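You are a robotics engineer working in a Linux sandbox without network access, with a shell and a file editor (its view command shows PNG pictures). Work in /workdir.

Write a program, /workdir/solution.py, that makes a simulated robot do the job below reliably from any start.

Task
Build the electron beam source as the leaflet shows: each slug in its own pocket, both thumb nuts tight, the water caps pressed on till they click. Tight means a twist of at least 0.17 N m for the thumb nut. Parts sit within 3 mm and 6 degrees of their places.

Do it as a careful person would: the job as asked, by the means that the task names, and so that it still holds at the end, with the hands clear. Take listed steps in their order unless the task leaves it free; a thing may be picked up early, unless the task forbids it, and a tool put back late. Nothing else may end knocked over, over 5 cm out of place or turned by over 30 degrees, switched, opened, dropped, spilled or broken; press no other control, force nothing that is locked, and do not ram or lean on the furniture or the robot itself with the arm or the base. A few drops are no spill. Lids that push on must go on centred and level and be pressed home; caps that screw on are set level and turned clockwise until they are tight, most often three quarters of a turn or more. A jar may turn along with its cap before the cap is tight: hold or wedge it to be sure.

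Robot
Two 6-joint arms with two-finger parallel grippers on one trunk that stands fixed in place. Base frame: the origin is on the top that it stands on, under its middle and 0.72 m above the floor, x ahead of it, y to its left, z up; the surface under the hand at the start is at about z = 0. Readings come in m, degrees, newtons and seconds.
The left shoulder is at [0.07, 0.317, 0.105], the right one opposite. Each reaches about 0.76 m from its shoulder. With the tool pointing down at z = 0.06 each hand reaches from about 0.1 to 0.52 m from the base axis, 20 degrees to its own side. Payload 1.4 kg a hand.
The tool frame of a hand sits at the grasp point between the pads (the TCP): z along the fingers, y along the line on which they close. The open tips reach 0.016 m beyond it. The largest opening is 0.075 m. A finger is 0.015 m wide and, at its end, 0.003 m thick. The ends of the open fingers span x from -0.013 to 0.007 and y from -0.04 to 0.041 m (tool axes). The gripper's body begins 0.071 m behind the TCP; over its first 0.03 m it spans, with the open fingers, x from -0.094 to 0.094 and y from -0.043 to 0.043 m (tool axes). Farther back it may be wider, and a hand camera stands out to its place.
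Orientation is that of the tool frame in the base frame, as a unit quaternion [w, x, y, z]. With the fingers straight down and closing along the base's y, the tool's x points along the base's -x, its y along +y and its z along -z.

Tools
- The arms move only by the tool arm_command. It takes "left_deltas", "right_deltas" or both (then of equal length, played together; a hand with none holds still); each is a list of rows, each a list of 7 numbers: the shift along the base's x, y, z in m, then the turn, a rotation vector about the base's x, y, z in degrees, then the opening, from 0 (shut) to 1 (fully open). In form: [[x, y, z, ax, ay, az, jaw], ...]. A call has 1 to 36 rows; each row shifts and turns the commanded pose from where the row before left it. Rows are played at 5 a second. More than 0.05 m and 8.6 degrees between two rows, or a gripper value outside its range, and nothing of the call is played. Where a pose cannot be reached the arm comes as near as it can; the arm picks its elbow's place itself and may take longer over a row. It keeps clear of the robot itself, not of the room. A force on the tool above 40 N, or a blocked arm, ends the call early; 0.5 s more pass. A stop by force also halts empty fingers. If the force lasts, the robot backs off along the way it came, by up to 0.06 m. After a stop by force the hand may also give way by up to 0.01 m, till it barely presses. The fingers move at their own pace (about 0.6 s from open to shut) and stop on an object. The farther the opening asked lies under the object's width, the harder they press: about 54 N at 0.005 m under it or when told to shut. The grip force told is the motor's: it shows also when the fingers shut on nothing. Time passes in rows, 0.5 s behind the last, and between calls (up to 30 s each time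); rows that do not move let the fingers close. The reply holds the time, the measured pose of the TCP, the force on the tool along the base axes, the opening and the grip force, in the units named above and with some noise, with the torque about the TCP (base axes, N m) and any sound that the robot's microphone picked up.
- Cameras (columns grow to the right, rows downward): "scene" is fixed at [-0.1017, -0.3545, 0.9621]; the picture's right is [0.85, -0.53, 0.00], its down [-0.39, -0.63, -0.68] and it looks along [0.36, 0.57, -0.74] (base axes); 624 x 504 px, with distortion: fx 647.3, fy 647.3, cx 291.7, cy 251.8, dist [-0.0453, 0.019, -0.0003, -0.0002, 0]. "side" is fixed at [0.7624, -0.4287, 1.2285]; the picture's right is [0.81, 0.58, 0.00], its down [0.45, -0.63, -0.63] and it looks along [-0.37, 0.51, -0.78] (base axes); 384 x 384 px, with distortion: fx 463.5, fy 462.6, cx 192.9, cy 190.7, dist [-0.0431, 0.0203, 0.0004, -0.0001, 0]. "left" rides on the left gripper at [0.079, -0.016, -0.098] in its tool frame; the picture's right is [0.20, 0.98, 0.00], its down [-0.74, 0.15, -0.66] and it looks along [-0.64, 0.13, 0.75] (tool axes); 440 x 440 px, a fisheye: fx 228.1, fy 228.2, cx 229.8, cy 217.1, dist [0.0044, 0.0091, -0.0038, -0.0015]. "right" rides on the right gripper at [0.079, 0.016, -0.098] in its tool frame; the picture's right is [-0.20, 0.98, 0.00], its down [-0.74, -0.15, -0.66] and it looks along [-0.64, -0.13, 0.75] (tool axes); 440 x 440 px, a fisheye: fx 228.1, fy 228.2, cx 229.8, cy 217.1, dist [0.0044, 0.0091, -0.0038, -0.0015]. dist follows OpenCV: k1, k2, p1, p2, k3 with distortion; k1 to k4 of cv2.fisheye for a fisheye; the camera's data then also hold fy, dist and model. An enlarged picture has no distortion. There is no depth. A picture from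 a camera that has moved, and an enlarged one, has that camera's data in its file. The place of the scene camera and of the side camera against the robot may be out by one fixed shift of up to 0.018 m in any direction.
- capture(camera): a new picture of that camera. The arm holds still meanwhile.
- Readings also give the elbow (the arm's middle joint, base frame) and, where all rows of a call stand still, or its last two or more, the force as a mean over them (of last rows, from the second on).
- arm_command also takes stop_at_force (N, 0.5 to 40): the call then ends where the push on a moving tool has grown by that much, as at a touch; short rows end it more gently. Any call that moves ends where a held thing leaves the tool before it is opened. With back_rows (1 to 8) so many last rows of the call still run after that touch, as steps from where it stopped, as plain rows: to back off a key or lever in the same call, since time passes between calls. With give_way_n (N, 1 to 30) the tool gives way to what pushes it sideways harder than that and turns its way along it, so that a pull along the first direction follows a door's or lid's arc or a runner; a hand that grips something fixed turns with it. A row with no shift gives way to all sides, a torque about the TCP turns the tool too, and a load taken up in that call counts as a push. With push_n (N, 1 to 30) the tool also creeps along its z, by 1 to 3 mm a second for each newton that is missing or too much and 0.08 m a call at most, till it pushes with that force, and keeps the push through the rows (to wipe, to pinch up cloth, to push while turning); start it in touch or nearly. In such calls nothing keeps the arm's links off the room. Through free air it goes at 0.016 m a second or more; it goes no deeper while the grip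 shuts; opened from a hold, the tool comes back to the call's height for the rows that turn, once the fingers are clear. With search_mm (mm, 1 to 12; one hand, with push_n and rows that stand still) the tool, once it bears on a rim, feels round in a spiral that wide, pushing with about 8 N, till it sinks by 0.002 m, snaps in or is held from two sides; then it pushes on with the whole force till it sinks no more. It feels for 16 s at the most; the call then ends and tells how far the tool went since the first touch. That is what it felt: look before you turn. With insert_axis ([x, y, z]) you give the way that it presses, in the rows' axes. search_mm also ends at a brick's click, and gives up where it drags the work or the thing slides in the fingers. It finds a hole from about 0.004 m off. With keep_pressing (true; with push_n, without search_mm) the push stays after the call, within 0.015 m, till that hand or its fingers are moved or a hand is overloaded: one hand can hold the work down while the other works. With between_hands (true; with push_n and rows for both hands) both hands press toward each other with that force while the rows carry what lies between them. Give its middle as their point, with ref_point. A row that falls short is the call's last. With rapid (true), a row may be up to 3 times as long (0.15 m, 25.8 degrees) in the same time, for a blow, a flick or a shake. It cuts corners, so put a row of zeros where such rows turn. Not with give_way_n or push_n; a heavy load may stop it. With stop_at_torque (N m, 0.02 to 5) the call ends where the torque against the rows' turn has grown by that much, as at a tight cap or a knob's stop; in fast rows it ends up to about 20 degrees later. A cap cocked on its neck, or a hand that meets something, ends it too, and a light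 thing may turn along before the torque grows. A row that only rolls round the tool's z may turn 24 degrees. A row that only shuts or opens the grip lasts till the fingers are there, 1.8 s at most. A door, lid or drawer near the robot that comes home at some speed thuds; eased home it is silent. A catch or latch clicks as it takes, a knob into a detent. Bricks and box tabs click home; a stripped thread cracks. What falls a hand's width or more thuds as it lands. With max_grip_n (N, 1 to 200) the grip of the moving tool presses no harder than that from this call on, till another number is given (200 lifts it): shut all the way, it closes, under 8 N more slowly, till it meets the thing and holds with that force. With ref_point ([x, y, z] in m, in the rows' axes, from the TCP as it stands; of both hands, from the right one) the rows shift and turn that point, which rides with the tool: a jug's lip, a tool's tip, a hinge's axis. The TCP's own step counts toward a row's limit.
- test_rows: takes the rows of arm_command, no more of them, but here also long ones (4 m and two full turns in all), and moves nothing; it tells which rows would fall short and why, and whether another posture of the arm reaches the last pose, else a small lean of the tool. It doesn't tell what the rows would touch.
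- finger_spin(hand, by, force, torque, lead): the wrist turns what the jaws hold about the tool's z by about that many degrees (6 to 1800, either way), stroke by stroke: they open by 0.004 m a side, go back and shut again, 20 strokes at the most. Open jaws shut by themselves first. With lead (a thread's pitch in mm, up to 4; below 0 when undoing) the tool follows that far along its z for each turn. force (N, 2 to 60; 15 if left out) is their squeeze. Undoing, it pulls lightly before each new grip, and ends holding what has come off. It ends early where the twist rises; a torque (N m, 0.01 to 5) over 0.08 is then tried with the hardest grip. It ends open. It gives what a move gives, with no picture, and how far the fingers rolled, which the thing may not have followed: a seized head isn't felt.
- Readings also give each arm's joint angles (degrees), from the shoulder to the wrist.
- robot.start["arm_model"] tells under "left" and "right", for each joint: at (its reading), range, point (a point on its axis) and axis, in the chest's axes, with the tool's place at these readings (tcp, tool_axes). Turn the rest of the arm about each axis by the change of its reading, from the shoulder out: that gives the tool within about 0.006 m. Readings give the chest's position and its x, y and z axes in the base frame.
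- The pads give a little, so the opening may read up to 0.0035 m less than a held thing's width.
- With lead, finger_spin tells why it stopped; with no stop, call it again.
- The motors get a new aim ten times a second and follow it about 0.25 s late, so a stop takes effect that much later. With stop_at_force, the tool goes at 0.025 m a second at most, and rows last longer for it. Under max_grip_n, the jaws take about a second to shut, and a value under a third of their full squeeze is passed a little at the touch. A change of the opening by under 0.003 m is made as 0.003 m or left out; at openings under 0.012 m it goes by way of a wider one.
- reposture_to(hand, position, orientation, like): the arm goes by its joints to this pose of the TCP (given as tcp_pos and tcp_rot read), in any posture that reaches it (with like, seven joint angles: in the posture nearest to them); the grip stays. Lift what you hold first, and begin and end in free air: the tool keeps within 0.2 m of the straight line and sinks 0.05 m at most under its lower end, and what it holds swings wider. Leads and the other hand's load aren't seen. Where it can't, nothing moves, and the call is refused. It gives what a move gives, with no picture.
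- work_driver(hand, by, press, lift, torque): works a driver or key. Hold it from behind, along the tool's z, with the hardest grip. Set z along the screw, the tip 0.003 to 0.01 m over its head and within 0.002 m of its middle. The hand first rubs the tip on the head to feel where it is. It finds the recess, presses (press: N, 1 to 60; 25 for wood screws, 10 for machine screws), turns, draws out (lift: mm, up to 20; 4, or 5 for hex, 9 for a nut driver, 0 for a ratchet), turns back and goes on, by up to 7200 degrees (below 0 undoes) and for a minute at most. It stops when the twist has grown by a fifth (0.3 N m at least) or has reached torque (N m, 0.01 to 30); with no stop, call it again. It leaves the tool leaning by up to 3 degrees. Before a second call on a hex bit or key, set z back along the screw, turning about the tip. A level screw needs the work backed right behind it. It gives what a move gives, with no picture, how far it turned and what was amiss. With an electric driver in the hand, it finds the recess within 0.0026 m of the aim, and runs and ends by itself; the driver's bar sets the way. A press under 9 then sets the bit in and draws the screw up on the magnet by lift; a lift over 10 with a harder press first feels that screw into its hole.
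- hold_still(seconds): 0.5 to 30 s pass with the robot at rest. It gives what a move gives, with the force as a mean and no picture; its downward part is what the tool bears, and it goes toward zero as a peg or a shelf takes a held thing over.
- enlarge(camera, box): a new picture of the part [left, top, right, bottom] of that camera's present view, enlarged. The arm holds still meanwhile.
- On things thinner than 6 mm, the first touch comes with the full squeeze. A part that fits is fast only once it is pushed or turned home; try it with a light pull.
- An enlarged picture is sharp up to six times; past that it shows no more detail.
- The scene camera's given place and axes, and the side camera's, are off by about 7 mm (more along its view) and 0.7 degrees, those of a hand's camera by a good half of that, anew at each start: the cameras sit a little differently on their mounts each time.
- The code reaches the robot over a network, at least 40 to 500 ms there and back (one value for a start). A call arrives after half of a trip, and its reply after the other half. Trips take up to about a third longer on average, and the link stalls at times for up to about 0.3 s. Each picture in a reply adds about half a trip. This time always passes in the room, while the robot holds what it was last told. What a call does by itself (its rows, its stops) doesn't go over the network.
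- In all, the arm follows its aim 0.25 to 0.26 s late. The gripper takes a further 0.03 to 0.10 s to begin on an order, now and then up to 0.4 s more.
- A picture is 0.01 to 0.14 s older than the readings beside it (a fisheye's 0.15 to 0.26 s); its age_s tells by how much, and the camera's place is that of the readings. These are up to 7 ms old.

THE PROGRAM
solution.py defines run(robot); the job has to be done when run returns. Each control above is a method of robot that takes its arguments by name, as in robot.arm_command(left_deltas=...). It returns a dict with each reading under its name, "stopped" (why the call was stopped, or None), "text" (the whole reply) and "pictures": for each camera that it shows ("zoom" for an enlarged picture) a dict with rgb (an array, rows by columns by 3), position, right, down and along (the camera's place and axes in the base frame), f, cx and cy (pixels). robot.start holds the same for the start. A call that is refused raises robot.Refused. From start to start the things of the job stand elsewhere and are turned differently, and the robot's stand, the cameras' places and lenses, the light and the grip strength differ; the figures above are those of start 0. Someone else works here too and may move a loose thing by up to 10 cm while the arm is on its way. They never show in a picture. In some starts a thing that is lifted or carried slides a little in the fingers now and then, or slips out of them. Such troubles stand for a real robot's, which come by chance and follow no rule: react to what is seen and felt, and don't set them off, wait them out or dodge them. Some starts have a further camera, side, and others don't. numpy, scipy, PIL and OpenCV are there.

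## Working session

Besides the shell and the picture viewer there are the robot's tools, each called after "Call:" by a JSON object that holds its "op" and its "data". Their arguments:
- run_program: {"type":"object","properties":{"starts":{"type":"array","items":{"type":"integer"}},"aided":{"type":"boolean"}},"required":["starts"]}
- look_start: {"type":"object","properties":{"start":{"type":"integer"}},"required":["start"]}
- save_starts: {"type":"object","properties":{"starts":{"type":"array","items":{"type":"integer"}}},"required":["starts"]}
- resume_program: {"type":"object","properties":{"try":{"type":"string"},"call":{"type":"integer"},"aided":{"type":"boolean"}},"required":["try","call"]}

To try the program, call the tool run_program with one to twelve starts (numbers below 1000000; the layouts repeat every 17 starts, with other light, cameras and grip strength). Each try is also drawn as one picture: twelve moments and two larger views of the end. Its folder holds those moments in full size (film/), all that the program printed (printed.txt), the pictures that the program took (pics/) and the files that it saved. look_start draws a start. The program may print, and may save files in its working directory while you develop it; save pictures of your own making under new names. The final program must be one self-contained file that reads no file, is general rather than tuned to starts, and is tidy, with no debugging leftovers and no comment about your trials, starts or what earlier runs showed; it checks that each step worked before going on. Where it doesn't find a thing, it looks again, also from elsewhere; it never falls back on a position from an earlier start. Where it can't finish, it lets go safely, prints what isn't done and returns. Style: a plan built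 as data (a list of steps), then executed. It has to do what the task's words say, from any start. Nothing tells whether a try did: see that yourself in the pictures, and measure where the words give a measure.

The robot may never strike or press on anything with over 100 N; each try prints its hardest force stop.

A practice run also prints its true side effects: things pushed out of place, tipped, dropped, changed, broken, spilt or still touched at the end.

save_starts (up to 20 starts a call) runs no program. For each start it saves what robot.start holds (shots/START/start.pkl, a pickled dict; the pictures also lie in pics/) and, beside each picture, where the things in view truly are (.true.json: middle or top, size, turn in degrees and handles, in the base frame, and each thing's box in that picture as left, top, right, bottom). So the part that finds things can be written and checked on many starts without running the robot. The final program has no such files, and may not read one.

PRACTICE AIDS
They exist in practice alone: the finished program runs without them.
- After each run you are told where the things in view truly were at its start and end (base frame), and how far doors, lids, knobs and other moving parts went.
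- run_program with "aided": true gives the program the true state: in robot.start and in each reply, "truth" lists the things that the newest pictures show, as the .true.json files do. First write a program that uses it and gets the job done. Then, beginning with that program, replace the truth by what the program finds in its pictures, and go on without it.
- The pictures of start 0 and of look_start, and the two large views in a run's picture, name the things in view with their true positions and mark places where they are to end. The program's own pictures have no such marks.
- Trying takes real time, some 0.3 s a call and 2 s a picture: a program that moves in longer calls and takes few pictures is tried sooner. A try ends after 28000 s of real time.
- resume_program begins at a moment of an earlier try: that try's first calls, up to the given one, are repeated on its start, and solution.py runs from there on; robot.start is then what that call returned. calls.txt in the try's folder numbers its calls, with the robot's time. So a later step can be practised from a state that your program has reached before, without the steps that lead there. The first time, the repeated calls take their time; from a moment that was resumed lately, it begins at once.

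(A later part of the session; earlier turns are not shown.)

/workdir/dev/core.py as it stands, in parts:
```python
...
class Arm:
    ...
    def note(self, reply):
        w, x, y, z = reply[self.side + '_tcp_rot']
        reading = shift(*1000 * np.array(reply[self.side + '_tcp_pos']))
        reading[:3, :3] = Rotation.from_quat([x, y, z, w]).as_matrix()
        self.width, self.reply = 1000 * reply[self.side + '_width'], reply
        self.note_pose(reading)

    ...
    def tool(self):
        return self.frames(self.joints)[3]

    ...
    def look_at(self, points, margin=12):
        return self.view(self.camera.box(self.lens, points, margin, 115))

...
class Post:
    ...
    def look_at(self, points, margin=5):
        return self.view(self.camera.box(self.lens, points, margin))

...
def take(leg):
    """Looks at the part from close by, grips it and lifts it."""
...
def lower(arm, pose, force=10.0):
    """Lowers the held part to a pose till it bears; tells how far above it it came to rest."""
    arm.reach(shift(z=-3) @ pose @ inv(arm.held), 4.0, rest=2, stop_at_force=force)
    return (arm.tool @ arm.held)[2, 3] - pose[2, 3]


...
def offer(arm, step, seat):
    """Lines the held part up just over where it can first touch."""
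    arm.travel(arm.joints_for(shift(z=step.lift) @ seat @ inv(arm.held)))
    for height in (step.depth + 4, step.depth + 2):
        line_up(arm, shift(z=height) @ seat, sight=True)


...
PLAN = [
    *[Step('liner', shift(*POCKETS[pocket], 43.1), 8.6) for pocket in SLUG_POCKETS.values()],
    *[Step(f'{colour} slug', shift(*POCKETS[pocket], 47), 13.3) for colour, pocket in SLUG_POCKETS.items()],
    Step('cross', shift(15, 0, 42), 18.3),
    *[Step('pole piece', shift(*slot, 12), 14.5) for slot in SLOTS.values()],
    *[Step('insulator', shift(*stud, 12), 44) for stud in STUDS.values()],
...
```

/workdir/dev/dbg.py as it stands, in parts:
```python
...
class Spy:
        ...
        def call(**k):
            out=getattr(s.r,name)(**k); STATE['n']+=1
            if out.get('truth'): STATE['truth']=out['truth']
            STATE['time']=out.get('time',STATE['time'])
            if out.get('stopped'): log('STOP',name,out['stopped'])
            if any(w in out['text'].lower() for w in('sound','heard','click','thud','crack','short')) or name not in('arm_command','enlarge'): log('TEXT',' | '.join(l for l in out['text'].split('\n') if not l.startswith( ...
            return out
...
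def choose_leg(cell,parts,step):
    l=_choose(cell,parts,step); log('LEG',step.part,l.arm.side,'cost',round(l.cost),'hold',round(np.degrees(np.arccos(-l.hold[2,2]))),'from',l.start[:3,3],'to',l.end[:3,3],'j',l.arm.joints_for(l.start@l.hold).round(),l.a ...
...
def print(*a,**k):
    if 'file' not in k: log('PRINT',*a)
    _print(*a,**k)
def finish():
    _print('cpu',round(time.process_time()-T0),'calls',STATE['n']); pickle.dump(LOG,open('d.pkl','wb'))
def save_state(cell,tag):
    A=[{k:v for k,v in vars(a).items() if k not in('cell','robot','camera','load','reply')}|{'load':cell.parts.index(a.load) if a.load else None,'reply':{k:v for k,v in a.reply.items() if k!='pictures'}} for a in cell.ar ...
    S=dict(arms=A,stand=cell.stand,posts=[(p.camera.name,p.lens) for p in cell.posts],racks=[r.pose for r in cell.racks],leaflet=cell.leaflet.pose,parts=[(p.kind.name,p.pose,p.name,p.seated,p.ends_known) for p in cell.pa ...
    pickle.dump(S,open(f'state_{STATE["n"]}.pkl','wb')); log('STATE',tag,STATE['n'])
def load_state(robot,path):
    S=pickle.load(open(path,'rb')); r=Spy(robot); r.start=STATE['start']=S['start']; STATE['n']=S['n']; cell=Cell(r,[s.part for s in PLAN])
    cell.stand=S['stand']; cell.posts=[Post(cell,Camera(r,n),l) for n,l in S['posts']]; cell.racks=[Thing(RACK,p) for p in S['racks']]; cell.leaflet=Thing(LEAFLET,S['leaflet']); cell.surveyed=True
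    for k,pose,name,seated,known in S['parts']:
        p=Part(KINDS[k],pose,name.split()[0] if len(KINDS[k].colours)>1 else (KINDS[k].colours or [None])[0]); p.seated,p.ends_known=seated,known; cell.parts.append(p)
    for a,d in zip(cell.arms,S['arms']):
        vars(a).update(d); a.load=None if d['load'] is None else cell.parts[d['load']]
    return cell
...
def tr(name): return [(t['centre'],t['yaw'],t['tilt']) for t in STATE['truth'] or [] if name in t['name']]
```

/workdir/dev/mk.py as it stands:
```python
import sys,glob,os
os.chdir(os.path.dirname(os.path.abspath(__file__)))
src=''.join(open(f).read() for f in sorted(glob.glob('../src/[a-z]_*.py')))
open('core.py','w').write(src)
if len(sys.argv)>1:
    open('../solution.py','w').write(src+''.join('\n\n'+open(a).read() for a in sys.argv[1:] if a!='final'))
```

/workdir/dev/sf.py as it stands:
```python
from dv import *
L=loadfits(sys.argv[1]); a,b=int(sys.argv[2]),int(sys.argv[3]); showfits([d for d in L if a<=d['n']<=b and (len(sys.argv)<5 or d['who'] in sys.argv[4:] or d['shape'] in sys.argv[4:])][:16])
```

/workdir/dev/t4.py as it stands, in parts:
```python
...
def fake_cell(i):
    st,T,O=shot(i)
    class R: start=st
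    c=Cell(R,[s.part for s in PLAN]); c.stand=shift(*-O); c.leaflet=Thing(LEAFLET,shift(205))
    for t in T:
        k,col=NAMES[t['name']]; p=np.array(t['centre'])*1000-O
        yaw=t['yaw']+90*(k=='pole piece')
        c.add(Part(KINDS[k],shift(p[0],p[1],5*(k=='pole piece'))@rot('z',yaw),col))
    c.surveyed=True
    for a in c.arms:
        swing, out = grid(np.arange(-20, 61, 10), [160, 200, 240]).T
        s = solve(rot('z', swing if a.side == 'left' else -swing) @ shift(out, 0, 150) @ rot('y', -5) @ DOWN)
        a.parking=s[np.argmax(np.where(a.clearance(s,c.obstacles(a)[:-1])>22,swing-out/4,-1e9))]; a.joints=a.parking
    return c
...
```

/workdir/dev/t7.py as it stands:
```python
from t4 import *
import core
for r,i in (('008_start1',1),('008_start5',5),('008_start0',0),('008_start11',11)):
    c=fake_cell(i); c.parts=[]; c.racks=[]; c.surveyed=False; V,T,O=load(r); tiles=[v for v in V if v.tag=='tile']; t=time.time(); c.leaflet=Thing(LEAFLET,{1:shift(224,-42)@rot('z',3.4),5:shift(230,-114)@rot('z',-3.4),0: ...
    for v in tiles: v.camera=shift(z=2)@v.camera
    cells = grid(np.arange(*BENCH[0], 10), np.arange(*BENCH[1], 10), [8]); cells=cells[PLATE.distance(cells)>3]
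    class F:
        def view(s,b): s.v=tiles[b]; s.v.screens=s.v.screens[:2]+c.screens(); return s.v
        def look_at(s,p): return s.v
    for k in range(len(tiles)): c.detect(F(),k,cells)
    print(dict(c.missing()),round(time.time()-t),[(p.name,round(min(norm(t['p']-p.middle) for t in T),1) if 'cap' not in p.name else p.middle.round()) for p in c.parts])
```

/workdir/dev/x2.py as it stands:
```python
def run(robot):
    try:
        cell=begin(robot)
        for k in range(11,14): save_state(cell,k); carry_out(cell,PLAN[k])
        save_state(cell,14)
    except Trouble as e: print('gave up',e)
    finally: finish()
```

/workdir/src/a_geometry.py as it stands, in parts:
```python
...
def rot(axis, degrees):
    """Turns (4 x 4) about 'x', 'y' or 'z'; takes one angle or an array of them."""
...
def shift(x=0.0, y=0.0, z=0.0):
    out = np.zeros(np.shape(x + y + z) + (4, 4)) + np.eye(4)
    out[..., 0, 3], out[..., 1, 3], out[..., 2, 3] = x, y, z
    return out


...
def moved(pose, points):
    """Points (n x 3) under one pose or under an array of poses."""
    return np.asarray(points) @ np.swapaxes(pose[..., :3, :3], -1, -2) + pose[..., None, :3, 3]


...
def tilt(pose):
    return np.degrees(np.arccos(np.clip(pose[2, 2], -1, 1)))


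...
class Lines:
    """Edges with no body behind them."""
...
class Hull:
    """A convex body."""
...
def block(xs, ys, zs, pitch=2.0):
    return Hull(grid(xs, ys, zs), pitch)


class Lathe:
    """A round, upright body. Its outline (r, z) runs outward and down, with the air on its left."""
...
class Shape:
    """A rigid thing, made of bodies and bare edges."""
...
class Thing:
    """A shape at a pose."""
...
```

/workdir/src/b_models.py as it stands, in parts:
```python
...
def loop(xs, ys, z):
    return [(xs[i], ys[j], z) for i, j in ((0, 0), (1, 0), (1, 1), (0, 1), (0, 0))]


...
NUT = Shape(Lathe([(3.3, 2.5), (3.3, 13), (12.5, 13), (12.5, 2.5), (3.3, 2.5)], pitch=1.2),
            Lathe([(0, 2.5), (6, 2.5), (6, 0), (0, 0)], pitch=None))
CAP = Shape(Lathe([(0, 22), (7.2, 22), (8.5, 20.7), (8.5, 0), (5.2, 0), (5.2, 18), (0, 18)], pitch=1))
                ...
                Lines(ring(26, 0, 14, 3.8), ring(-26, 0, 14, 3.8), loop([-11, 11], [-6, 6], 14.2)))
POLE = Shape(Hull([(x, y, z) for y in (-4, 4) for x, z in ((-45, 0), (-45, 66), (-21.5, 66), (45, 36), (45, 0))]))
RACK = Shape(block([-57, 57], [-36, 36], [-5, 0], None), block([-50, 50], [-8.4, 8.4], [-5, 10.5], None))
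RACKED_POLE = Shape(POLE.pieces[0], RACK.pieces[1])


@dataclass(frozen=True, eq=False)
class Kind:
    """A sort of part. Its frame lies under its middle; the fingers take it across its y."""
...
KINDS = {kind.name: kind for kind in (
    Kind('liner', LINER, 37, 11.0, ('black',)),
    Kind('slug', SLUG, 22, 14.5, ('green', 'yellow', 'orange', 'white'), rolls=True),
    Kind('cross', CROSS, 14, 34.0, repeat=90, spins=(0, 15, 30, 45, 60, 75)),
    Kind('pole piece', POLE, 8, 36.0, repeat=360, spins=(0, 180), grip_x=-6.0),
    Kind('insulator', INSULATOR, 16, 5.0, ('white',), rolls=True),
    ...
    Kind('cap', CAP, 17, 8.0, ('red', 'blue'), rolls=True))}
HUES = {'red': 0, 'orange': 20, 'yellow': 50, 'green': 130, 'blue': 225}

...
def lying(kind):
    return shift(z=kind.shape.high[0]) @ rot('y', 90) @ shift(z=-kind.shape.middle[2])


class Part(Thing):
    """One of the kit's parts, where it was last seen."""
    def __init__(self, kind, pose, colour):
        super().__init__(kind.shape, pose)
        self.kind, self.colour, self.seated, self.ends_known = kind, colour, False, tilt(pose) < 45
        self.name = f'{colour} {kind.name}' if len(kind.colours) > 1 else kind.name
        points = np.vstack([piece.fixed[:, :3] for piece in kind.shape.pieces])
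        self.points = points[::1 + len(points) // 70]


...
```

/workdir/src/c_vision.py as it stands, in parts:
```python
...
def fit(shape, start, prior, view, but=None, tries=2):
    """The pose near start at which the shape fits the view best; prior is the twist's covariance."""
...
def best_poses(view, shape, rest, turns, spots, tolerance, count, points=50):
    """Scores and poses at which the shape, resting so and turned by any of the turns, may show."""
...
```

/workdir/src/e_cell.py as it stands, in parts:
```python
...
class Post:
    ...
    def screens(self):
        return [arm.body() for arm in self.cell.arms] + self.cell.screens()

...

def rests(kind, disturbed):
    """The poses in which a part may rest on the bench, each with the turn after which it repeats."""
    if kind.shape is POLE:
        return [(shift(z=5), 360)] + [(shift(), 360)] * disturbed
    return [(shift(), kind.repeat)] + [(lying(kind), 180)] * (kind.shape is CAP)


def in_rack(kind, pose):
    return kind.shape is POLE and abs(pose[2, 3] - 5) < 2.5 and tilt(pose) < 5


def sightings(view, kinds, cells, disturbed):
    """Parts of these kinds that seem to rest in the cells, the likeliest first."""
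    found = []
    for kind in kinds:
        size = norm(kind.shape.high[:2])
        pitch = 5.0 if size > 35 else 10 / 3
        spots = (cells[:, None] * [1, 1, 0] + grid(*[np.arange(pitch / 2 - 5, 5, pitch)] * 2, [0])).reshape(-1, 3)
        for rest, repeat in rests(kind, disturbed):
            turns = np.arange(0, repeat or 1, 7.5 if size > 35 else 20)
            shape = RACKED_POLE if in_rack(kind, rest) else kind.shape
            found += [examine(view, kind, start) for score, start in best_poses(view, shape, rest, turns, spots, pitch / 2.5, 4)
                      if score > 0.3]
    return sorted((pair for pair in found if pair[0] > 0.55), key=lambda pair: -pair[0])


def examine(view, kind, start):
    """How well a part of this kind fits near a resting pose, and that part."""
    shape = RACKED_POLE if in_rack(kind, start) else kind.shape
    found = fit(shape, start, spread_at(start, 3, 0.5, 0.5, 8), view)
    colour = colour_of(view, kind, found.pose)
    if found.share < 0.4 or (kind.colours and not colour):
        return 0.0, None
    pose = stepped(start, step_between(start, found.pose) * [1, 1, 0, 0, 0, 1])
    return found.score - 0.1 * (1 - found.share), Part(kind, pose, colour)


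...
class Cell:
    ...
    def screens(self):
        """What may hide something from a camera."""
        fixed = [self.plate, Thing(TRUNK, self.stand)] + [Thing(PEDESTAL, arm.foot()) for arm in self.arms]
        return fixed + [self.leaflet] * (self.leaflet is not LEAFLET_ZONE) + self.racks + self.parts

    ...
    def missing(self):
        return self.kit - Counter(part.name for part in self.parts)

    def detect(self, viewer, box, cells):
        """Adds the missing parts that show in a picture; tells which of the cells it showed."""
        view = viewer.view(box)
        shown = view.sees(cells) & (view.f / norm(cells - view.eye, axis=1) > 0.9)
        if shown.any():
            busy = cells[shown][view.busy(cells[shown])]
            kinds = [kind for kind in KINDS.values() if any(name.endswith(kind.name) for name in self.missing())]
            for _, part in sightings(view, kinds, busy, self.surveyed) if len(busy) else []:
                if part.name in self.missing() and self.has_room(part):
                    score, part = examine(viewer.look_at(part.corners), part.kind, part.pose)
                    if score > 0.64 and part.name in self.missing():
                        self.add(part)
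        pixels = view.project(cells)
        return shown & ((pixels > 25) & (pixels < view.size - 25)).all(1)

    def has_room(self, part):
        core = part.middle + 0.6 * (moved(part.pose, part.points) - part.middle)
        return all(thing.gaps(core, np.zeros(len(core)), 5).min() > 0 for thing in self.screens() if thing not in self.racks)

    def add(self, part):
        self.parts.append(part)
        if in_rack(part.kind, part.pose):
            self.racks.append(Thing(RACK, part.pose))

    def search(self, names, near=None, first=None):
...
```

View /workdir/pics/a.png

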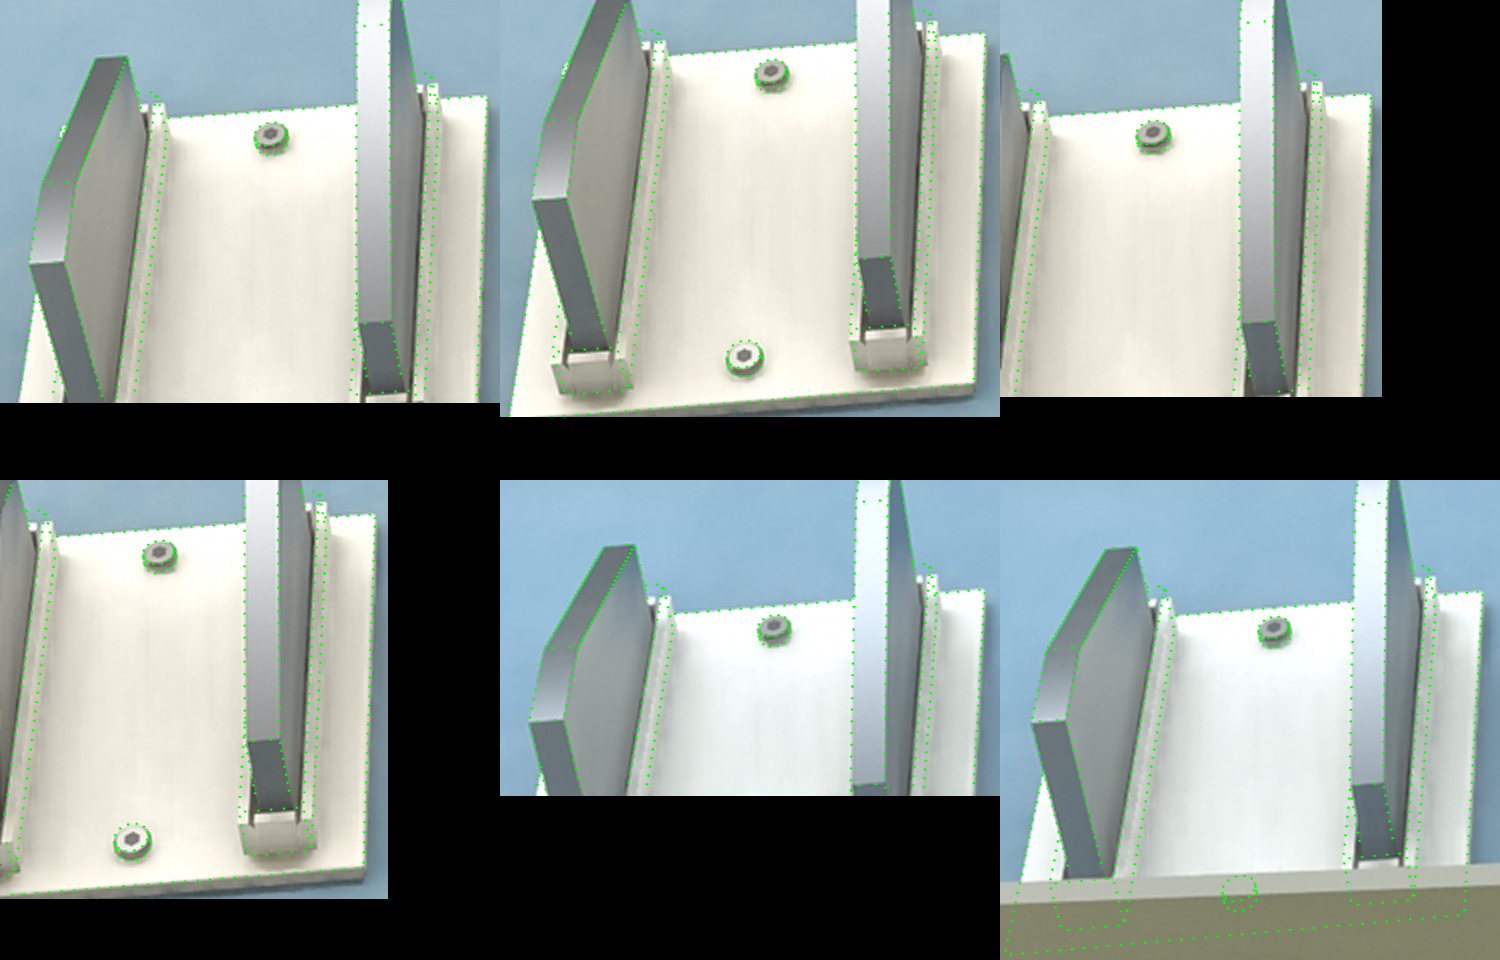

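```bash
cd /workdir/src; python - <<'E'
import re
def sub(f,a,b,n=1):
    s=open(f).read(); assert s.count(a)>=1,(f,a); open(f,'w').write(s.replace(a,b) if n==0 else s.replace(a,b,n))
sub('b_models.py','''POLE = Shape(Hull([(x, y, z) for y in (-4, 4) for x, z in ((-45, 0), (-45, 66), (-21.5, 66), (45, 36), (45, 0))]))
RACK = Shape(block([-57, 57], [-36, 36], [-5, 0], None), block([-50, 50], [-8.4, 8.4], [-5, 10.5], None))
RACKED_POLE = Shape(POLE.pieces[0], RACK.pieces[1])
''','''POLE = Shape(Hull([(x, y, z) for y in (-4, 4) for x, z in ((-45, 0), (-45, 66), (-21.5, 66), (45, 36), (45, 0))]))
RACK = Shape(block([-56, 56], [-55, 55], [0, 4.7], None), Lines(loop([-56, 56], [-55, 55], 4.7), pitch=3),
             *[block([-49.5, 49.5], [y - 8.3, y + 8.3], [5, 19.5], None) for y in (35, -35)],
             *[Lathe([(0, 8), (4, 8), (4, 5)], x, 0, 2) for x in (45, -45)])
RACK_SLOTS = [rot('z', turn) @ shift(0, 35, 5) for turn in (0, 180)]
FULL_RACK = Shape(*RACK.pieces, *[Hull(moved(slot, POLE.corners), 3) for slot in RACK_SLOTS])
''')
sub('b_models.py',"HUES = {","RACK_OF_POLES = Kind('pole piece', FULL_RACK, 0, 0, repeat=180)\nHUES = {")
sub('e_cell.py','''def rests(kind, disturbed):
    """The poses in which a part may rest on the bench, each with the turn after which it repeats."""
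    if kind.shape is POLE:
        return [(shift(z=5), 360)] + [(shift(), 360)] * disturbed
    return [(shift(), kind.repeat)] + [(lying(kind), 180)] * (kind.shape is CAP)


def in_rack(kind, pose):
    return kind.shape is POLE and abs(pose[2, 3] - 5) < 2.5 and tilt(pose) < 5
''','''def rests(kind, disturbed):
    """The poses in which a part may rest on the bench, each with the turn after which it repeats."""
    return [(shift(), kind.repeat)] + [(lying(kind), 180)] * (kind.shape is CAP)
''')
sub('e_cell.py','''            shape = RACKED_POLE if in_rack(kind, rest) else kind.shape
            found += [examine(view, kind, start) for score, start in best_poses(view, shape, rest, turns, spots, pitch / 2.5, 4)
                      if score > 0.3]''','''            starts = best_poses(view, kind.shape, rest, turns, spots, pitch / 2.5, 4, 50 + 50 * (size > 70))
            found += [examine(view, kind, start) for score, start in starts if score > 0.3]''')
sub('e_cell.py','''    shape = RACKED_POLE if in_rack(kind, start) else kind.shape
    found = fit(shape,''','''    found = fit(kind.shape,''')
sub('e_cell.py','''for name in self.missing())]
''','''for name in self.missing())]
            kinds = [RACK_OF_POLES if kind.shape is POLE and not self.racks else kind for kind in kinds]
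''')
sub('e_cell.py','''        self.parts.append(part)
        if in_rack(part.kind, part.pose):
            self.racks.append(Thing(RACK, part.pose))
''','''        if part.kind is RACK_OF_POLES:
            self.racks.append(Thing(RACK, part.pose))
            self.parts += [Part(KINDS[part.name], part.pose @ slot, None) for slot in RACK_SLOTS]
        else:
            self.parts.append(part)
''')
sub('e_cell.py',' for thing in self.screens() if thing not in self.racks)',' for thing in self.screens())')
sub('b_models.py',"points = np.vstack([piece.fixed[:, :3] for piece in kind.shape.pieces])","points = np.vstack([piece.fixed[:, :3] for piece in kind.shape.pieces])")
sub('../dev/t4.py',"    c.surveyed=True\n","    c.surveyed=True; c.racks=[Thing(RACK,shift(110,-215))]\n")
E
cd ../dev; python mk.py; python t7.py
```

```text
{} 9 [('insulator', np.float64(1.1)), ('red cap', array([-112., -321.,    8.])), ('nut', np.float64(1.0)), ('pole piece', np.float64(0.3)), ('pole piece', np.float64(0.3)), ('emitter', np.float64(0.6)), ('liner', np.float64(0.7)), ('nut', np.float64(1.0)), ('white slug', np.float64(1.3)), ('insulator', np.float64(0.8)), ('liner', np.float64(0.8)), ('cross', np.float64(0.2)), ('liner', np.float64(0.8)), ('yellow slug', np.float64(0.7)), ('orange slug', np.float64(0.8)), ('liner', np.float64(0.4)), ('green slug', np.float64(1.3)), ('blue cap', array([ 37., 289.,   8.]))]
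{} 8 [('nut', np.float64(1.2)), ('nut', np.float64(0.7)), ('pole piece', np.float64(0.5)), ('pole piece', np.float64(0.6)), ('emitter', np.float64(1.1)), ('insulator', np.float64(0.1)), ('red cap', array([-160.,   -5.,    8.])), ('orange slug', np.float64(0.9)), ('insulator', np.float64(1.0)), ('liner', np.float64(0.5)), ('liner', np.float64(1.1)), ('liner', np.float64(0.9)), ('yellow slug', np.float64(1.1)), ('white slug', np.float64(0.7)), ('cross', np.float64(0.8)), ('liner', np.float64(0.4)), ('green slug', np.float64(1.0)), ('blue cap', array([-96., 334.,   8.]))]
{'liner': 2, 'blue cap': 1} 8 [('yellow slug', np.float64(0.8)), ('liner', np.float64(1.1)), ('orange slug', np.float64(1.5)), ('green slug', np.float64(0.9)), ('white slug', np.float64(1.1)), ('cross', np.float64(1.4)), ('liner', np.float64(0.8)), ('red cap', array([-137., -216.,    8.])), ('nut', np.float64(0.7)), ('emitter', np.float64(0.3)), ('pole piece', np.float64(0.4)), ('pole piece', np.float64(0.4)), ('insulator', np.float64(1.2)), ('insulator', np.float64(0.7)), ('nut', np.float64(0.7))]
{'insulator': 2} 7 [('liner', np.float64(1.0)), ('yellow slug', np.float64(0.8)), ('orange slug', np.float64(1.2)), ('white slug', np.float64(3.5)), ('liner', np.float64(0.5)), ('liner', np.float64(0.4)), ('green slug', np.float64(0.6)), ('cross', np.float64(1.2)), ('blue cap', array([-97., 156.,   8.])), ('liner', np.float64(0.8)), ('nut', np.float64(0.6)), ('pole piece', np.float64(0.3)), ('pole piece', np.float64(0.2)), ('nut', np.float64(0.8)), ('emitter', np.float64(0.3)), ('red cap', array([ -55., -298.,    8.]))]
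```

```bash
cd /workdir/dev; python mk.py dbg.py x2.py
```

```text
(no output)
```

Call:
{"op": "run_program", "data": {"starts": [1], "aided": true}}

```text
start 1: the program ran to its end; ended at 256 s after 157 calls; force stops 0; side effects: none; picture: runs/012_start1/film.png
truly, at the start (base frame, m): crucible liner middle [0.205, -0.057, 0.009], turned 11.0 degrees; copper slug middle [0.407, 0.22, 0.012], turned -86.0 degrees; crucible liner middle [0.486, 0.183, 0.009], turned -22.0 degrees; alumina slug middle [0.199, 0.092, 0.012], turned -80.0 degrees; crucible liner middle [0.269, 0.307, 0.009], turned 16.0 degrees; nitride slug middle [0.34, 0.169, 0.012], turned -175.0 degrees; crucible liner middle [0.265, 0.385, 0.009], turned 85.0 degrees; chromia slug middle [0.45, 0.364, 0.012], turned 158.0 degrees; divider cross middle [0.163, 0.187, 0.026], turned 0.0 degrees; pole piece middle [0.455, -0.155, 0.038], turned -90.0 degrees; pole piece middle [0.455, -0.225, 0.038], turned 90.0 degrees; ceramic insulator middle [0.511, -0.075, 0.009], turned 150.0 degrees; ceramic insulator middle [0.196, -0.16, 0.009], turned -77.0 degrees; emitter block middle [0.534, -0.334, 0.007], turned -166.0 degrees; thumb nut middle [0.274, -0.243, 0.007], turned -67.0 degrees; thumb nut middle [0.218, -0.108, 0.007], turned 94.0 degrees
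truly, at the end (base frame, m): crucible liner middle [0.205, -0.057, 0.009], turned 11.0 degrees; copper slug middle [0.407, 0.22, 0.012], turned -86.0 degrees; crucible liner middle [0.486, 0.183, 0.009], turned -22.0 degrees; alumina slug middle [0.199, 0.092, 0.012], turned -80.0 degrees; crucible liner middle [0.269, 0.307, 0.009], turned 16.0 degrees; nitride slug middle [0.34, 0.169, 0.012], turned -175.0 degrees; crucible liner middle [0.265, 0.385, 0.009], turned 85.0 degrees; chromia slug middle [0.45, 0.364, 0.012], turned 158.0 degrees; divider cross middle [0.163, 0.187, 0.026], turned 0.0 degrees; pole piece middle [0.455, -0.155, 0.038], turned -90.0 degrees; pole piece middle [0.455, -0.225, 0.038], turned 90.0 degrees; ceramic insulator middle [0.252, -0.001, 0.021], turned -166.0 degrees; ceramic insulator middle [0.252, 0.051, 0.021], turned -106.0 degrees; emitter block middle [0.251, 0.025, 0.037], turned -90.0 degrees; thumb nut middle [0.274, -0.243, 0.007], turned -67.0 degrees; thumb nut middle [0.218, -0.108, 0.007], turned 94.0 degrees
missing {} leaflet [220.2 -42.6   0.    0.    0.    3.3]
insulator: the insulator was not where it had been
insulator: short 1.8 stopped in row 15 (right hand): the force on the tool changed by as much as was asked; the commanded pose now lies on the row's line, as far along as the tool got
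  check [-0.3 -0.3  0.7 -0.1 -0.2  0. ] 0.93 0.85
insulator: short 1.6 stopped in row 15 (right hand): the force on the tool changed by as much as was asked; the commanded pose now lies on the row's line, as far along as the tool got
  check [ 0.4 -0.3  0.6  0.1 -0.1 -0. ] 0.88 0.82
emitter: short 12.8 stopped in row 7 (right hand): the force on the tool changed by as much as was asked; the commanded pose now lies on the row's line, as far along as the tool got
emitter: felt 1.0 stopped in row 5 (right hand): it sank and bears again, or is held from two sides; the commanded pose is now the measured one
  check [ 0.1  0.6  0.6  0.9  0.1 -0.3] 0.83 0.94
cpu 16 calls 157
```

```bash
cd /workdir/runs/012_start1; ls; tail -42 log.txt | cut -c1-260; cd ../../dev; python sf.py 012_start1 135 157
```

```text
calls.txt
d.pkl
film
film.png
log.txt
pics
printed.txt
solution.py
state_120.pkl
state_157.pkl
state_55.pkl
state_87.pkl
[59 t104] PRINT insulator: the insulator was not where it had been
[59 t104] LEG insulator right cost 16 hold 0 from [ -90.9 -139.9    0. ] to [-93.  26.  12.] j [ 44.  12. 116.  50.   1.  -0.] [ 58.  37.  77.  64.   1. -42.]
[61 t109]  fit confirm INSULATOR 0.92 sh1.00 [-1.  -2.   1.   0.4 -0.4 -1.5] at [ -91.9 -141.9    1. ]
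[63 t112]  fit confirm INSULATOR 0.93 sh1.00 [ 0.2  0.9  0.9  0.2 -0.1  0.1] at [ -92.3 -141.7    1. ]
[68 t121]  fit look_at_plate PLATE 0.72 sh0.50 [-0.7  2.3  1.6  0.4  0.   0.2] at [-0.7  2.3  1.6]
[69 t121]  fit inspect_load INSULATOR 0.88 sh0.59 [-0.3 -0.4  1.   0.3  0.4 -0. ] at [-92.8  23.7  70.4]
[74 t127]  fit look_at_plate PLATE 0.72 sh0.46 [-0.3  0.1  0.1  0.   0.   0. ] at [-0.3  0.1  0.1]
[75 t127]  fit inspect_load INSULATOR 0.87 sh0.60 [-0.2  0.   0.2 -0.   0.1  0. ] at [-92.8  26.1  59.6]
[82 t139] STOP arm_command stopped in row 15 (right hand): the force on the tool changed by as much as was asked; the commanded pose now lies on the row's line, as far along as the tool got
[82 t139] PRINT insulator: short 1.8 stopped in row 15 (right hand): the force on the tool changed by as much as was asked; the commanded pose now lies on the row's line, as far along as the tool got
[86 t145]  fit look_at_plate PLATE 0.71 sh0.53 [ 0.2  0.6  0.8  0.1 -0.  -0. ] at [0.2 0.6 0.8]
[87 t145]  fit check INSULATOR 0.93 sh0.85 [-0.2 -0.3  0.7 -0.  -0.2  0. ] at [-93.2  25.7  12.7]
[87 t145] PRINT   check [-0.3 -0.3  0.7 -0.1 -0.2  0. ] 0.93 0.85
[87 t145] STATE 12 87
[87 t145] LEG insulator right cost 21 hold 20 from [ 165.5 -100.4    0. ] to [-93. -26.  12.] j [27. 43. 68. 46. -1. -6.] [ 58.  11. 114.  33.   2.   2.]
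[89 t151]  fit confirm INSULATOR 0.90 sh1.00 [-1.2 -1.8 -1.3 -0.4 -0.2  0. ] at [ 164.3 -102.3   -1.3]
[91 t153]  fit confirm INSULATOR 0.92 sh1.00 [ 1.5  0.2 -0.4  0.1 -0.  -2.4] at [ 166.  -101.4   -0.5]
[102 t171]  fit look_at_plate PLATE 0.66 sh0.81 [-0.6  2.8  1.6  0.3 -0.1  0.1] at [-0.6  2.8  1.6]
[103 t171]  fit inspect_load INSULATOR 0.89 sh0.68 [ 0.1 -0.4 -0.5 -0.2  0.3 -0.2] at [-93.2 -30.   67.6]
[110 t180]  fit look_at_plate PLATE 0.67 sh0.79 [ 0.8 -0.4  0.5 -0.  -0.1 -0.2] at [ 0.8 -0.4  0.5]
[111 t180]  fit inspect_load INSULATOR 0.87 sh0.68 [ 0.1  0.1 -0.1  0.  -0.   0. ] at [-93.5 -25.4  59.6]
[115 t188] STOP arm_command stopped in row 15 (right hand): the force on the tool changed by as much as was asked; the commanded pose now lies on the row's line, as far along as the tool got
[115 t188] PRINT insulator: short 1.6 stopped in row 15 (right hand): the force on the tool changed by as much as was asked; the commanded pose now lies on the row's line, as far along as the tool got
[119 t194]  fit look_at_plate PLATE 0.68 sh0.84 [ 1.   0.9  1.4  0.2 -0.2 -0. ] at [1.  0.9 1.4]
[120 t194]  fit check INSULATOR 0.88 sh0.82 [ 0.4  0.2  0.6  0.2  0.  -0. ] at [-92.6 -25.8  12.6]
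[120 t194] PRINT   check [ 0.4 -0.3  0.6  0.1 -0.1 -0. ] 0.88 0.82
[120 t194] STATE 13 120
[120 t194] LEG emitter right cost 19 hold 10 from [ 188.6 -359.8    0. ] to [-93.   0.  30.] j [-4. 48. 60. 60.  4. 18.] [61. 24. 92. 53.  6. 29.]
[122 t201]  fit confirm EMITTER 0.88 sh1.00 [-1.2 -1.8 -3.5  0.1  0.7 -0.1] at [ 187.4 -361.6   -3.5]
[124 t204]  fit confirm EMITTER 0.89 sh1.00 [-0.7  0.5 -0.8  0.4 -0.   0. ] at [ 188.4 -361.1   -1. ]
[137 t226]  fit look_at_plate PLATE 0.73 sh0.87 [ 1.1  2.6  2.4  0.4 -0.3  0.1] at [1.1 2.6 2.4]
[138 t226]  fit inspect_load EMITTER 0.87 sh0.74 [ 0.2  0.4 -3.   2.3  0.  -0.1] at [-95.1  -1.8  62.7]
[143 t232]  fit look_at_plate PLATE 0.74 sh0.86 [-1.   0.7 -0.2 -0.   0.1  0.1] at [-1.   0.7 -0.2]
[144 t232]  fit inspect_load EMITTER 0.85 sh0.74 [ 0.1  0.2 -0.3  0.1  0.1 -0. ] at [-92.1  -0.3  58.8]
[151 t243] STOP arm_command stopped in row 7 (right hand): the force on the tool changed by as much as was asked; the commanded pose now lies on the row's line, as far along as the tool got
[151 t243] PRINT emitter: short 12.8 stopped in row 7 (right hand): the force on the tool changed by as much as was asked; the commanded pose now lies on the row's line, as far along as the tool got
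[152 t250] STOP arm_command stopped in row 5 (right hand): it sank and bears again, or is held from two sides; the commanded pose is now the measured one
[152 t250] PRINT emitter: felt 1.0 stopped in row 5 (right hand): it sank and bears again, or is held from two sides; the commanded pose is now the measured one
[156 t254]  fit look_at_plate PLATE 0.72 sh0.91 [ 0.8  1.2  1.1  0.2 -0.1 -0. ] at [0.8 1.2 1.1]
[157 t254]  fit check EMITTER 0.83 sh0.94 [-0.6  0.1  0.6 -0.1  0.9 -0.3] at [-93.6   0.1  30.6]
[157 t254] PRINT   check [ 0.1  0.6  0.6  0.9  0.1 -0.3] 0.83 0.94
[157 t254] STATE 14 157
```

View /workdir/pics/a.png

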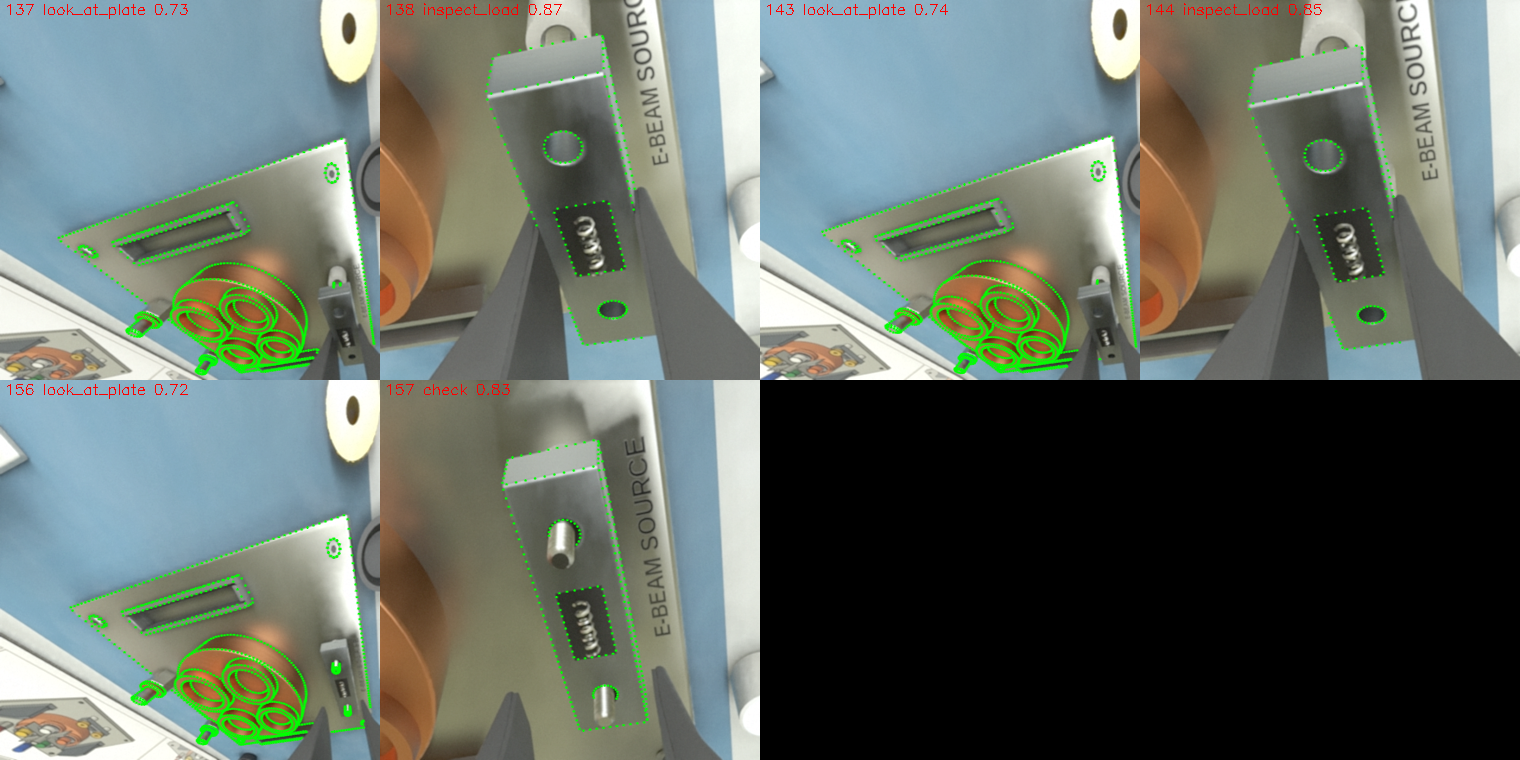

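```bash
cd /workdir/dev; cat > x3.py <<'E'
def say(arm,tag):
    r=arm.reply; s=arm.side
    print(tag,'z',round((arm.tool@arm.held)[2,3],1),(arm.tool@arm.held)[:2,3],'w',round(arm.width,1),'F',r[s+'_contact_force'],'T',r[s+'_wrist_torque'],'j',arm.joints.round(),tr('nut'))
    print('   ',' | '.join(l for l in r['text'].split('\n') if not l.startswith(('left_','right_','chest')))[:600])
def run(robot):
    try:
        cell=load_state(robot,'/workdir/runs/012_start1/state_157.pkl'); step=PLAN[14]
        leg=choose_leg(cell,[p for p in cell.parts if p.name=='nut'],step); arm=leg.arm
        cell.call(arm); take(leg); offer(arm,step,leg.end); save_state(cell,'over')
        short=lower(arm,leg.end,6.0); say(arm,'lowered'); save_state(cell,'lowered')
        for k in range(3):
            arm.note(arm.robot.finger_spin(hand=arm.side,by=720,force=15,torque=0.22,lead=1.0)); arm.aim=arm.reading; say(arm,'spun')
            v=arm.look_at(moved(arm.tool@arm.held,NUT.corners)); cv2.imwrite(f'n{k}.png',v.rgb[...,::-1])
    except Trouble as e: print('gave up',e)
    finally: finish()
E
python mk.py dbg.py x3.py
```

```text
(no output)
```

Call:
{"op": "resume_program", "data": {"try": "012_start1", "call": 157, "aided": true}}

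```text
start 1: the program ran to its end; ended at 449 s after 30 calls; force stops 0; side effects: none; picture: runs/013_start1/film.png
truly, at the start (base frame, m): crucible liner middle [0.205, -0.057, 0.009], turned 11.0 degrees; copper slug middle [0.407, 0.22, 0.012], turned -86.0 degrees; crucible liner middle [0.486, 0.183, 0.009], turned -22.0 degrees; alumina slug middle [0.199, 0.092, 0.012], turned -80.0 degrees; crucible liner middle [0.269, 0.307, 0.009], turned 16.0 degrees; nitride slug middle [0.34, 0.169, 0.012], turned -175.0 degrees; crucible liner middle [0.265, 0.385, 0.009], turned 85.0 degrees; chromia slug middle [0.45, 0.364, 0.012], turned 158.0 degrees; divider cross middle [0.163, 0.187, 0.026], turned 0.0 degrees; pole piece middle [0.455, -0.155, 0.038], turned -90.0 degrees; pole piece middle [0.455, -0.225, 0.038], turned 90.0 degrees; ceramic insulator middle [0.511, -0.075, 0.009], turned 150.0 degrees; ceramic insulator middle [0.196, -0.16, 0.009], turned -77.0 degrees; emitter block middle [0.534, -0.334, 0.007], turned -166.0 degrees; thumb nut middle [0.274, -0.243, 0.007], turned -67.0 degrees; thumb nut middle [0.218, -0.108, 0.007], turned 94.0 degrees
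truly, at the end (base frame, m): crucible liner middle [0.205, -0.057, 0.009], turned 11.0 degrees; copper slug middle [0.407, 0.22, 0.012], turned -86.0 degrees; crucible liner middle [0.486, 0.183, 0.009], turned -22.0 degrees; alumina slug middle [0.199, 0.092, 0.012], turned -80.0 degrees; crucible liner middle [0.269, 0.307, 0.009], turned 16.0 degrees; nitride slug middle [0.34, 0.169, 0.012], turned -175.0 degrees; crucible liner middle [0.265, 0.385, 0.009], turned 85.0 degrees; chromia slug middle [0.45, 0.364, 0.012], turned 158.0 degrees; divider cross middle [0.163, 0.187, 0.026], turned 0.0 degrees; pole piece middle [0.455, -0.155, 0.038], turned -90.0 degrees; pole piece middle [0.455, -0.225, 0.038], turned 90.0 degrees; ceramic insulator middle [0.252, -0.001, 0.021], turned -166.0 degrees; ceramic insulator middle [0.252, 0.051, 0.021], turned -106.0 degrees; emitter block middle [0.251, 0.025, 0.037], turned -90.0 degrees; thumb nut middle [0.252, 0.051, 0.051], turned -50.0 degrees; thumb nut middle [0.218, -0.108, 0.007], turned 94.0 degrees
lowered z 50.2 [-92.5  25.7] w 23.1 F [-1.2, -2.7, -2.5] T [0.06, -0.07, -0.05] j [ 58.  37.  68.  73.   1. -42.] [([0.252, 0.051, 0.056], -61.0, 0), ([0.218, -0.108, 0.007], 94.0, 0)]
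    time: 290.5 | right joints allow a turn about the tool's z of: [70.0, -170.0] | stopped in row 5 (right hand): the force on the tool changed by as much as was asked; the commanded pose now lies on the row's line, as far along as the tool got
spun z 52.0 [-92.3  27.3] w 37.7 F [0.7, 2.1, -0.1] T [-0.03, 0.0, 0.01] j [ 59.  37.  67.  74.  -0. -41.] [([0.252, 0.051, 0.055], -56.0, 0), ([0.218, -0.108, 0.007], 94.0, 0)]
    time: 341.5 | fingers rolled: 720.0 | strokes: 5
spun z 53.8 [-91.7  27.8] w 37.7 F [-1.0, -1.7, 0.1] T [0.0, -0.02, 0.03] j [ 59.  38.  66.  74.  -1. -38.] [([0.252, 0.051, 0.053], -54.0, 0), ([0.218, -0.108, 0.007], 94.0, 0)]
    time: 394.9 | fingers rolled: 720.0 | strokes: 5
spun z 53.8 [-91.4  27. ] w 37.7 F [0.0, -0.2, -0.7] T [-0.01, -0.01, 0.05] j [ 59.  38.  66.  74.  -1. -36.] [([0.252, 0.051, 0.051], -50.0, 0), ([0.218, -0.108, 0.007], 94.0, 0)]
    time: 448.4 | fingers rolled: 720.0 | strokes: 5
cpu 1 calls 187
```

```bash
cd /workdir/runs/013_start1; ls; cat log.txt | cut -c1-200; cat calls.txt | tail -32 | cut -c1-150; python - <<'E'
import cv2,numpy as np
cv2.imwrite('/workdir/pics/a.png',np.hstack([cv2.imread(f'n{k}.png') for k in range(3)]))
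E
```

```text
calls.txt
d.pkl
film
film.png
log.txt
n0.png
n1.png
n2.png
pics
printed.txt
solution.py
state_180.pkl
state_181.pkl
[157 t0] LEG nut right cost 16 hold 0 from [ -72.1 -268.3    0. ] to [-93.  26.  44.] j [ 16.   2. 127.  48.   1.   4.] [ 58.  36.  71.  70.   1. -43.]
[159 t260]  fit confirm NUT 0.90 sh1.00 [ -0.8  -0.8  -0.1   0.1  -0.4 -11.6] at [ -72.9 -269.1   -0.1]
[161 t263]  fit confirm NUT 0.91 sh1.00 [ 0.6  0.3 -0.4 -0.1 -0.1  3.1] at [ -72.5 -268.8   -0.4]
[169 t277]  fit look_at_plate PLATE 0.74 sh0.45 [-0.2  0.7  1.5  0.3  0.1  0.1] at [-0.2  0.7  1.5]
[170 t277]  fit inspect_load NUT 0.90 sh0.64 [ 0.4 -0.3 -0.4  0.8 -0.1  0. ] at [-92.7  24.3  67.2]
[174 t281]  fit look_at_plate PLATE 0.70 sh0.43 [-0.7  0.8 -0.1  0.1  0.1  0.2] at [-0.7  0.8 -0.1]
[175 t281]  fit inspect_load NUT 0.90 sh0.64 [ 0.1  0.  -0.1  0.  -0.   0. ] at [-91.7  25.6  60. ]
[180 t289] STATE over 180
[181 t290] STOP arm_command stopped in row 5 (right hand): the force on the tool changed by as much as was asked; the commanded pose now lies on the row's line, as far along as the tool got
[181 t290] PRINT lowered z 50.2 [-92.5  25.7] w 23.1 F [-1.2, -2.7, -2.5] T [0.06, -0.07, -0.05] j [ 58.  37.  68.  73.   1. -42.] [([0.252, 0.051, 0.056], -61.0, 0), ([0.218, -0.108, 0.007], 94.0, 0)
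[181 t290] PRINT     time: 290.5 | right joints allow a turn about the tool's z of: [70.0, -170.0] | stopped in row 5 (right hand): the force on the tool changed by as much as was asked; the commanded
[181 t290] STATE lowered 181
[182 t342] TEXT fingers rolled: 720.0 | strokes: 5
[182 t342] PRINT spun z 52.0 [-92.3  27.3] w 37.7 F [0.7, 2.1, -0.1] T [-0.03, 0.0, 0.01] j [ 59.  37.  67.  74.  -0. -41.] [([0.252, 0.051, 0.055], -56.0, 0), ([0.218, -0.108, 0.007], 94.0, 0)]
[182 t342] PRINT     time: 341.5 | fingers rolled: 720.0 | strokes: 5
[184 t395] TEXT fingers rolled: 720.0 | strokes: 5
[184 t395] PRINT spun z 53.8 [-91.7  27.8] w 37.7 F [-1.0, -1.7, 0.1] T [0.0, -0.02, 0.03] j [ 59.  38.  66.  74.  -1. -38.] [([0.252, 0.051, 0.053], -54.0, 0), ([0.218, -0.108, 0.007], 94.0, 0)]
[184 t395] PRINT     time: 394.9 | fingers rolled: 720.0 | strokes: 5
[186 t448] TEXT fingers rolled: 720.0 | strokes: 5
[186 t448] PRINT spun z 53.8 [-91.4  27. ] w 37.7 F [0.0, -0.2, -0.7] T [-0.01, -0.01, 0.05] j [ 59.  38.  66.  74.  -1. -36.] [([0.252, 0.051, 0.051], -50.0, 0), ([0.218, -0.108, 0.007], 94.0, 0)]
[186 t448] PRINT     time: 448.4 | fingers rolled: 720.0 | strokes: 5
156 254.8 s enlarge
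157 255.3 s enlarge
158 259.8 s arm_command
159 260.2 s enlarge
160 262.6 s arm_command
161 262.9 s enlarge
162 264.4 s arm_command
163 265.6 s arm_command
164 267.4 s arm_command
165 268.7 s arm_command
166 270.5 s arm_command
167 272.6 s arm_command
168 276.6 s arm_command
169 276.9 s enlarge
170 277.5 s enlarge
171 278.9 s arm_command
172 280.2 s arm_command
173 281.4 s arm_command
174 281.7 s enlarge
175 282.4 s enlarge
176 283.8 s arm_command
177 285.1 s arm_command
178 286.3 s arm_command
179 287.6 s arm_command
180 288.8 s arm_command
181 290.5 s arm_command
182 341.5 s finger_spin
183 341.8 s enlarge
184 394.9 s finger_spin
185 395.2 s enlarge
186 448.4 s finger_spin
187 448.7 s enlarge
```

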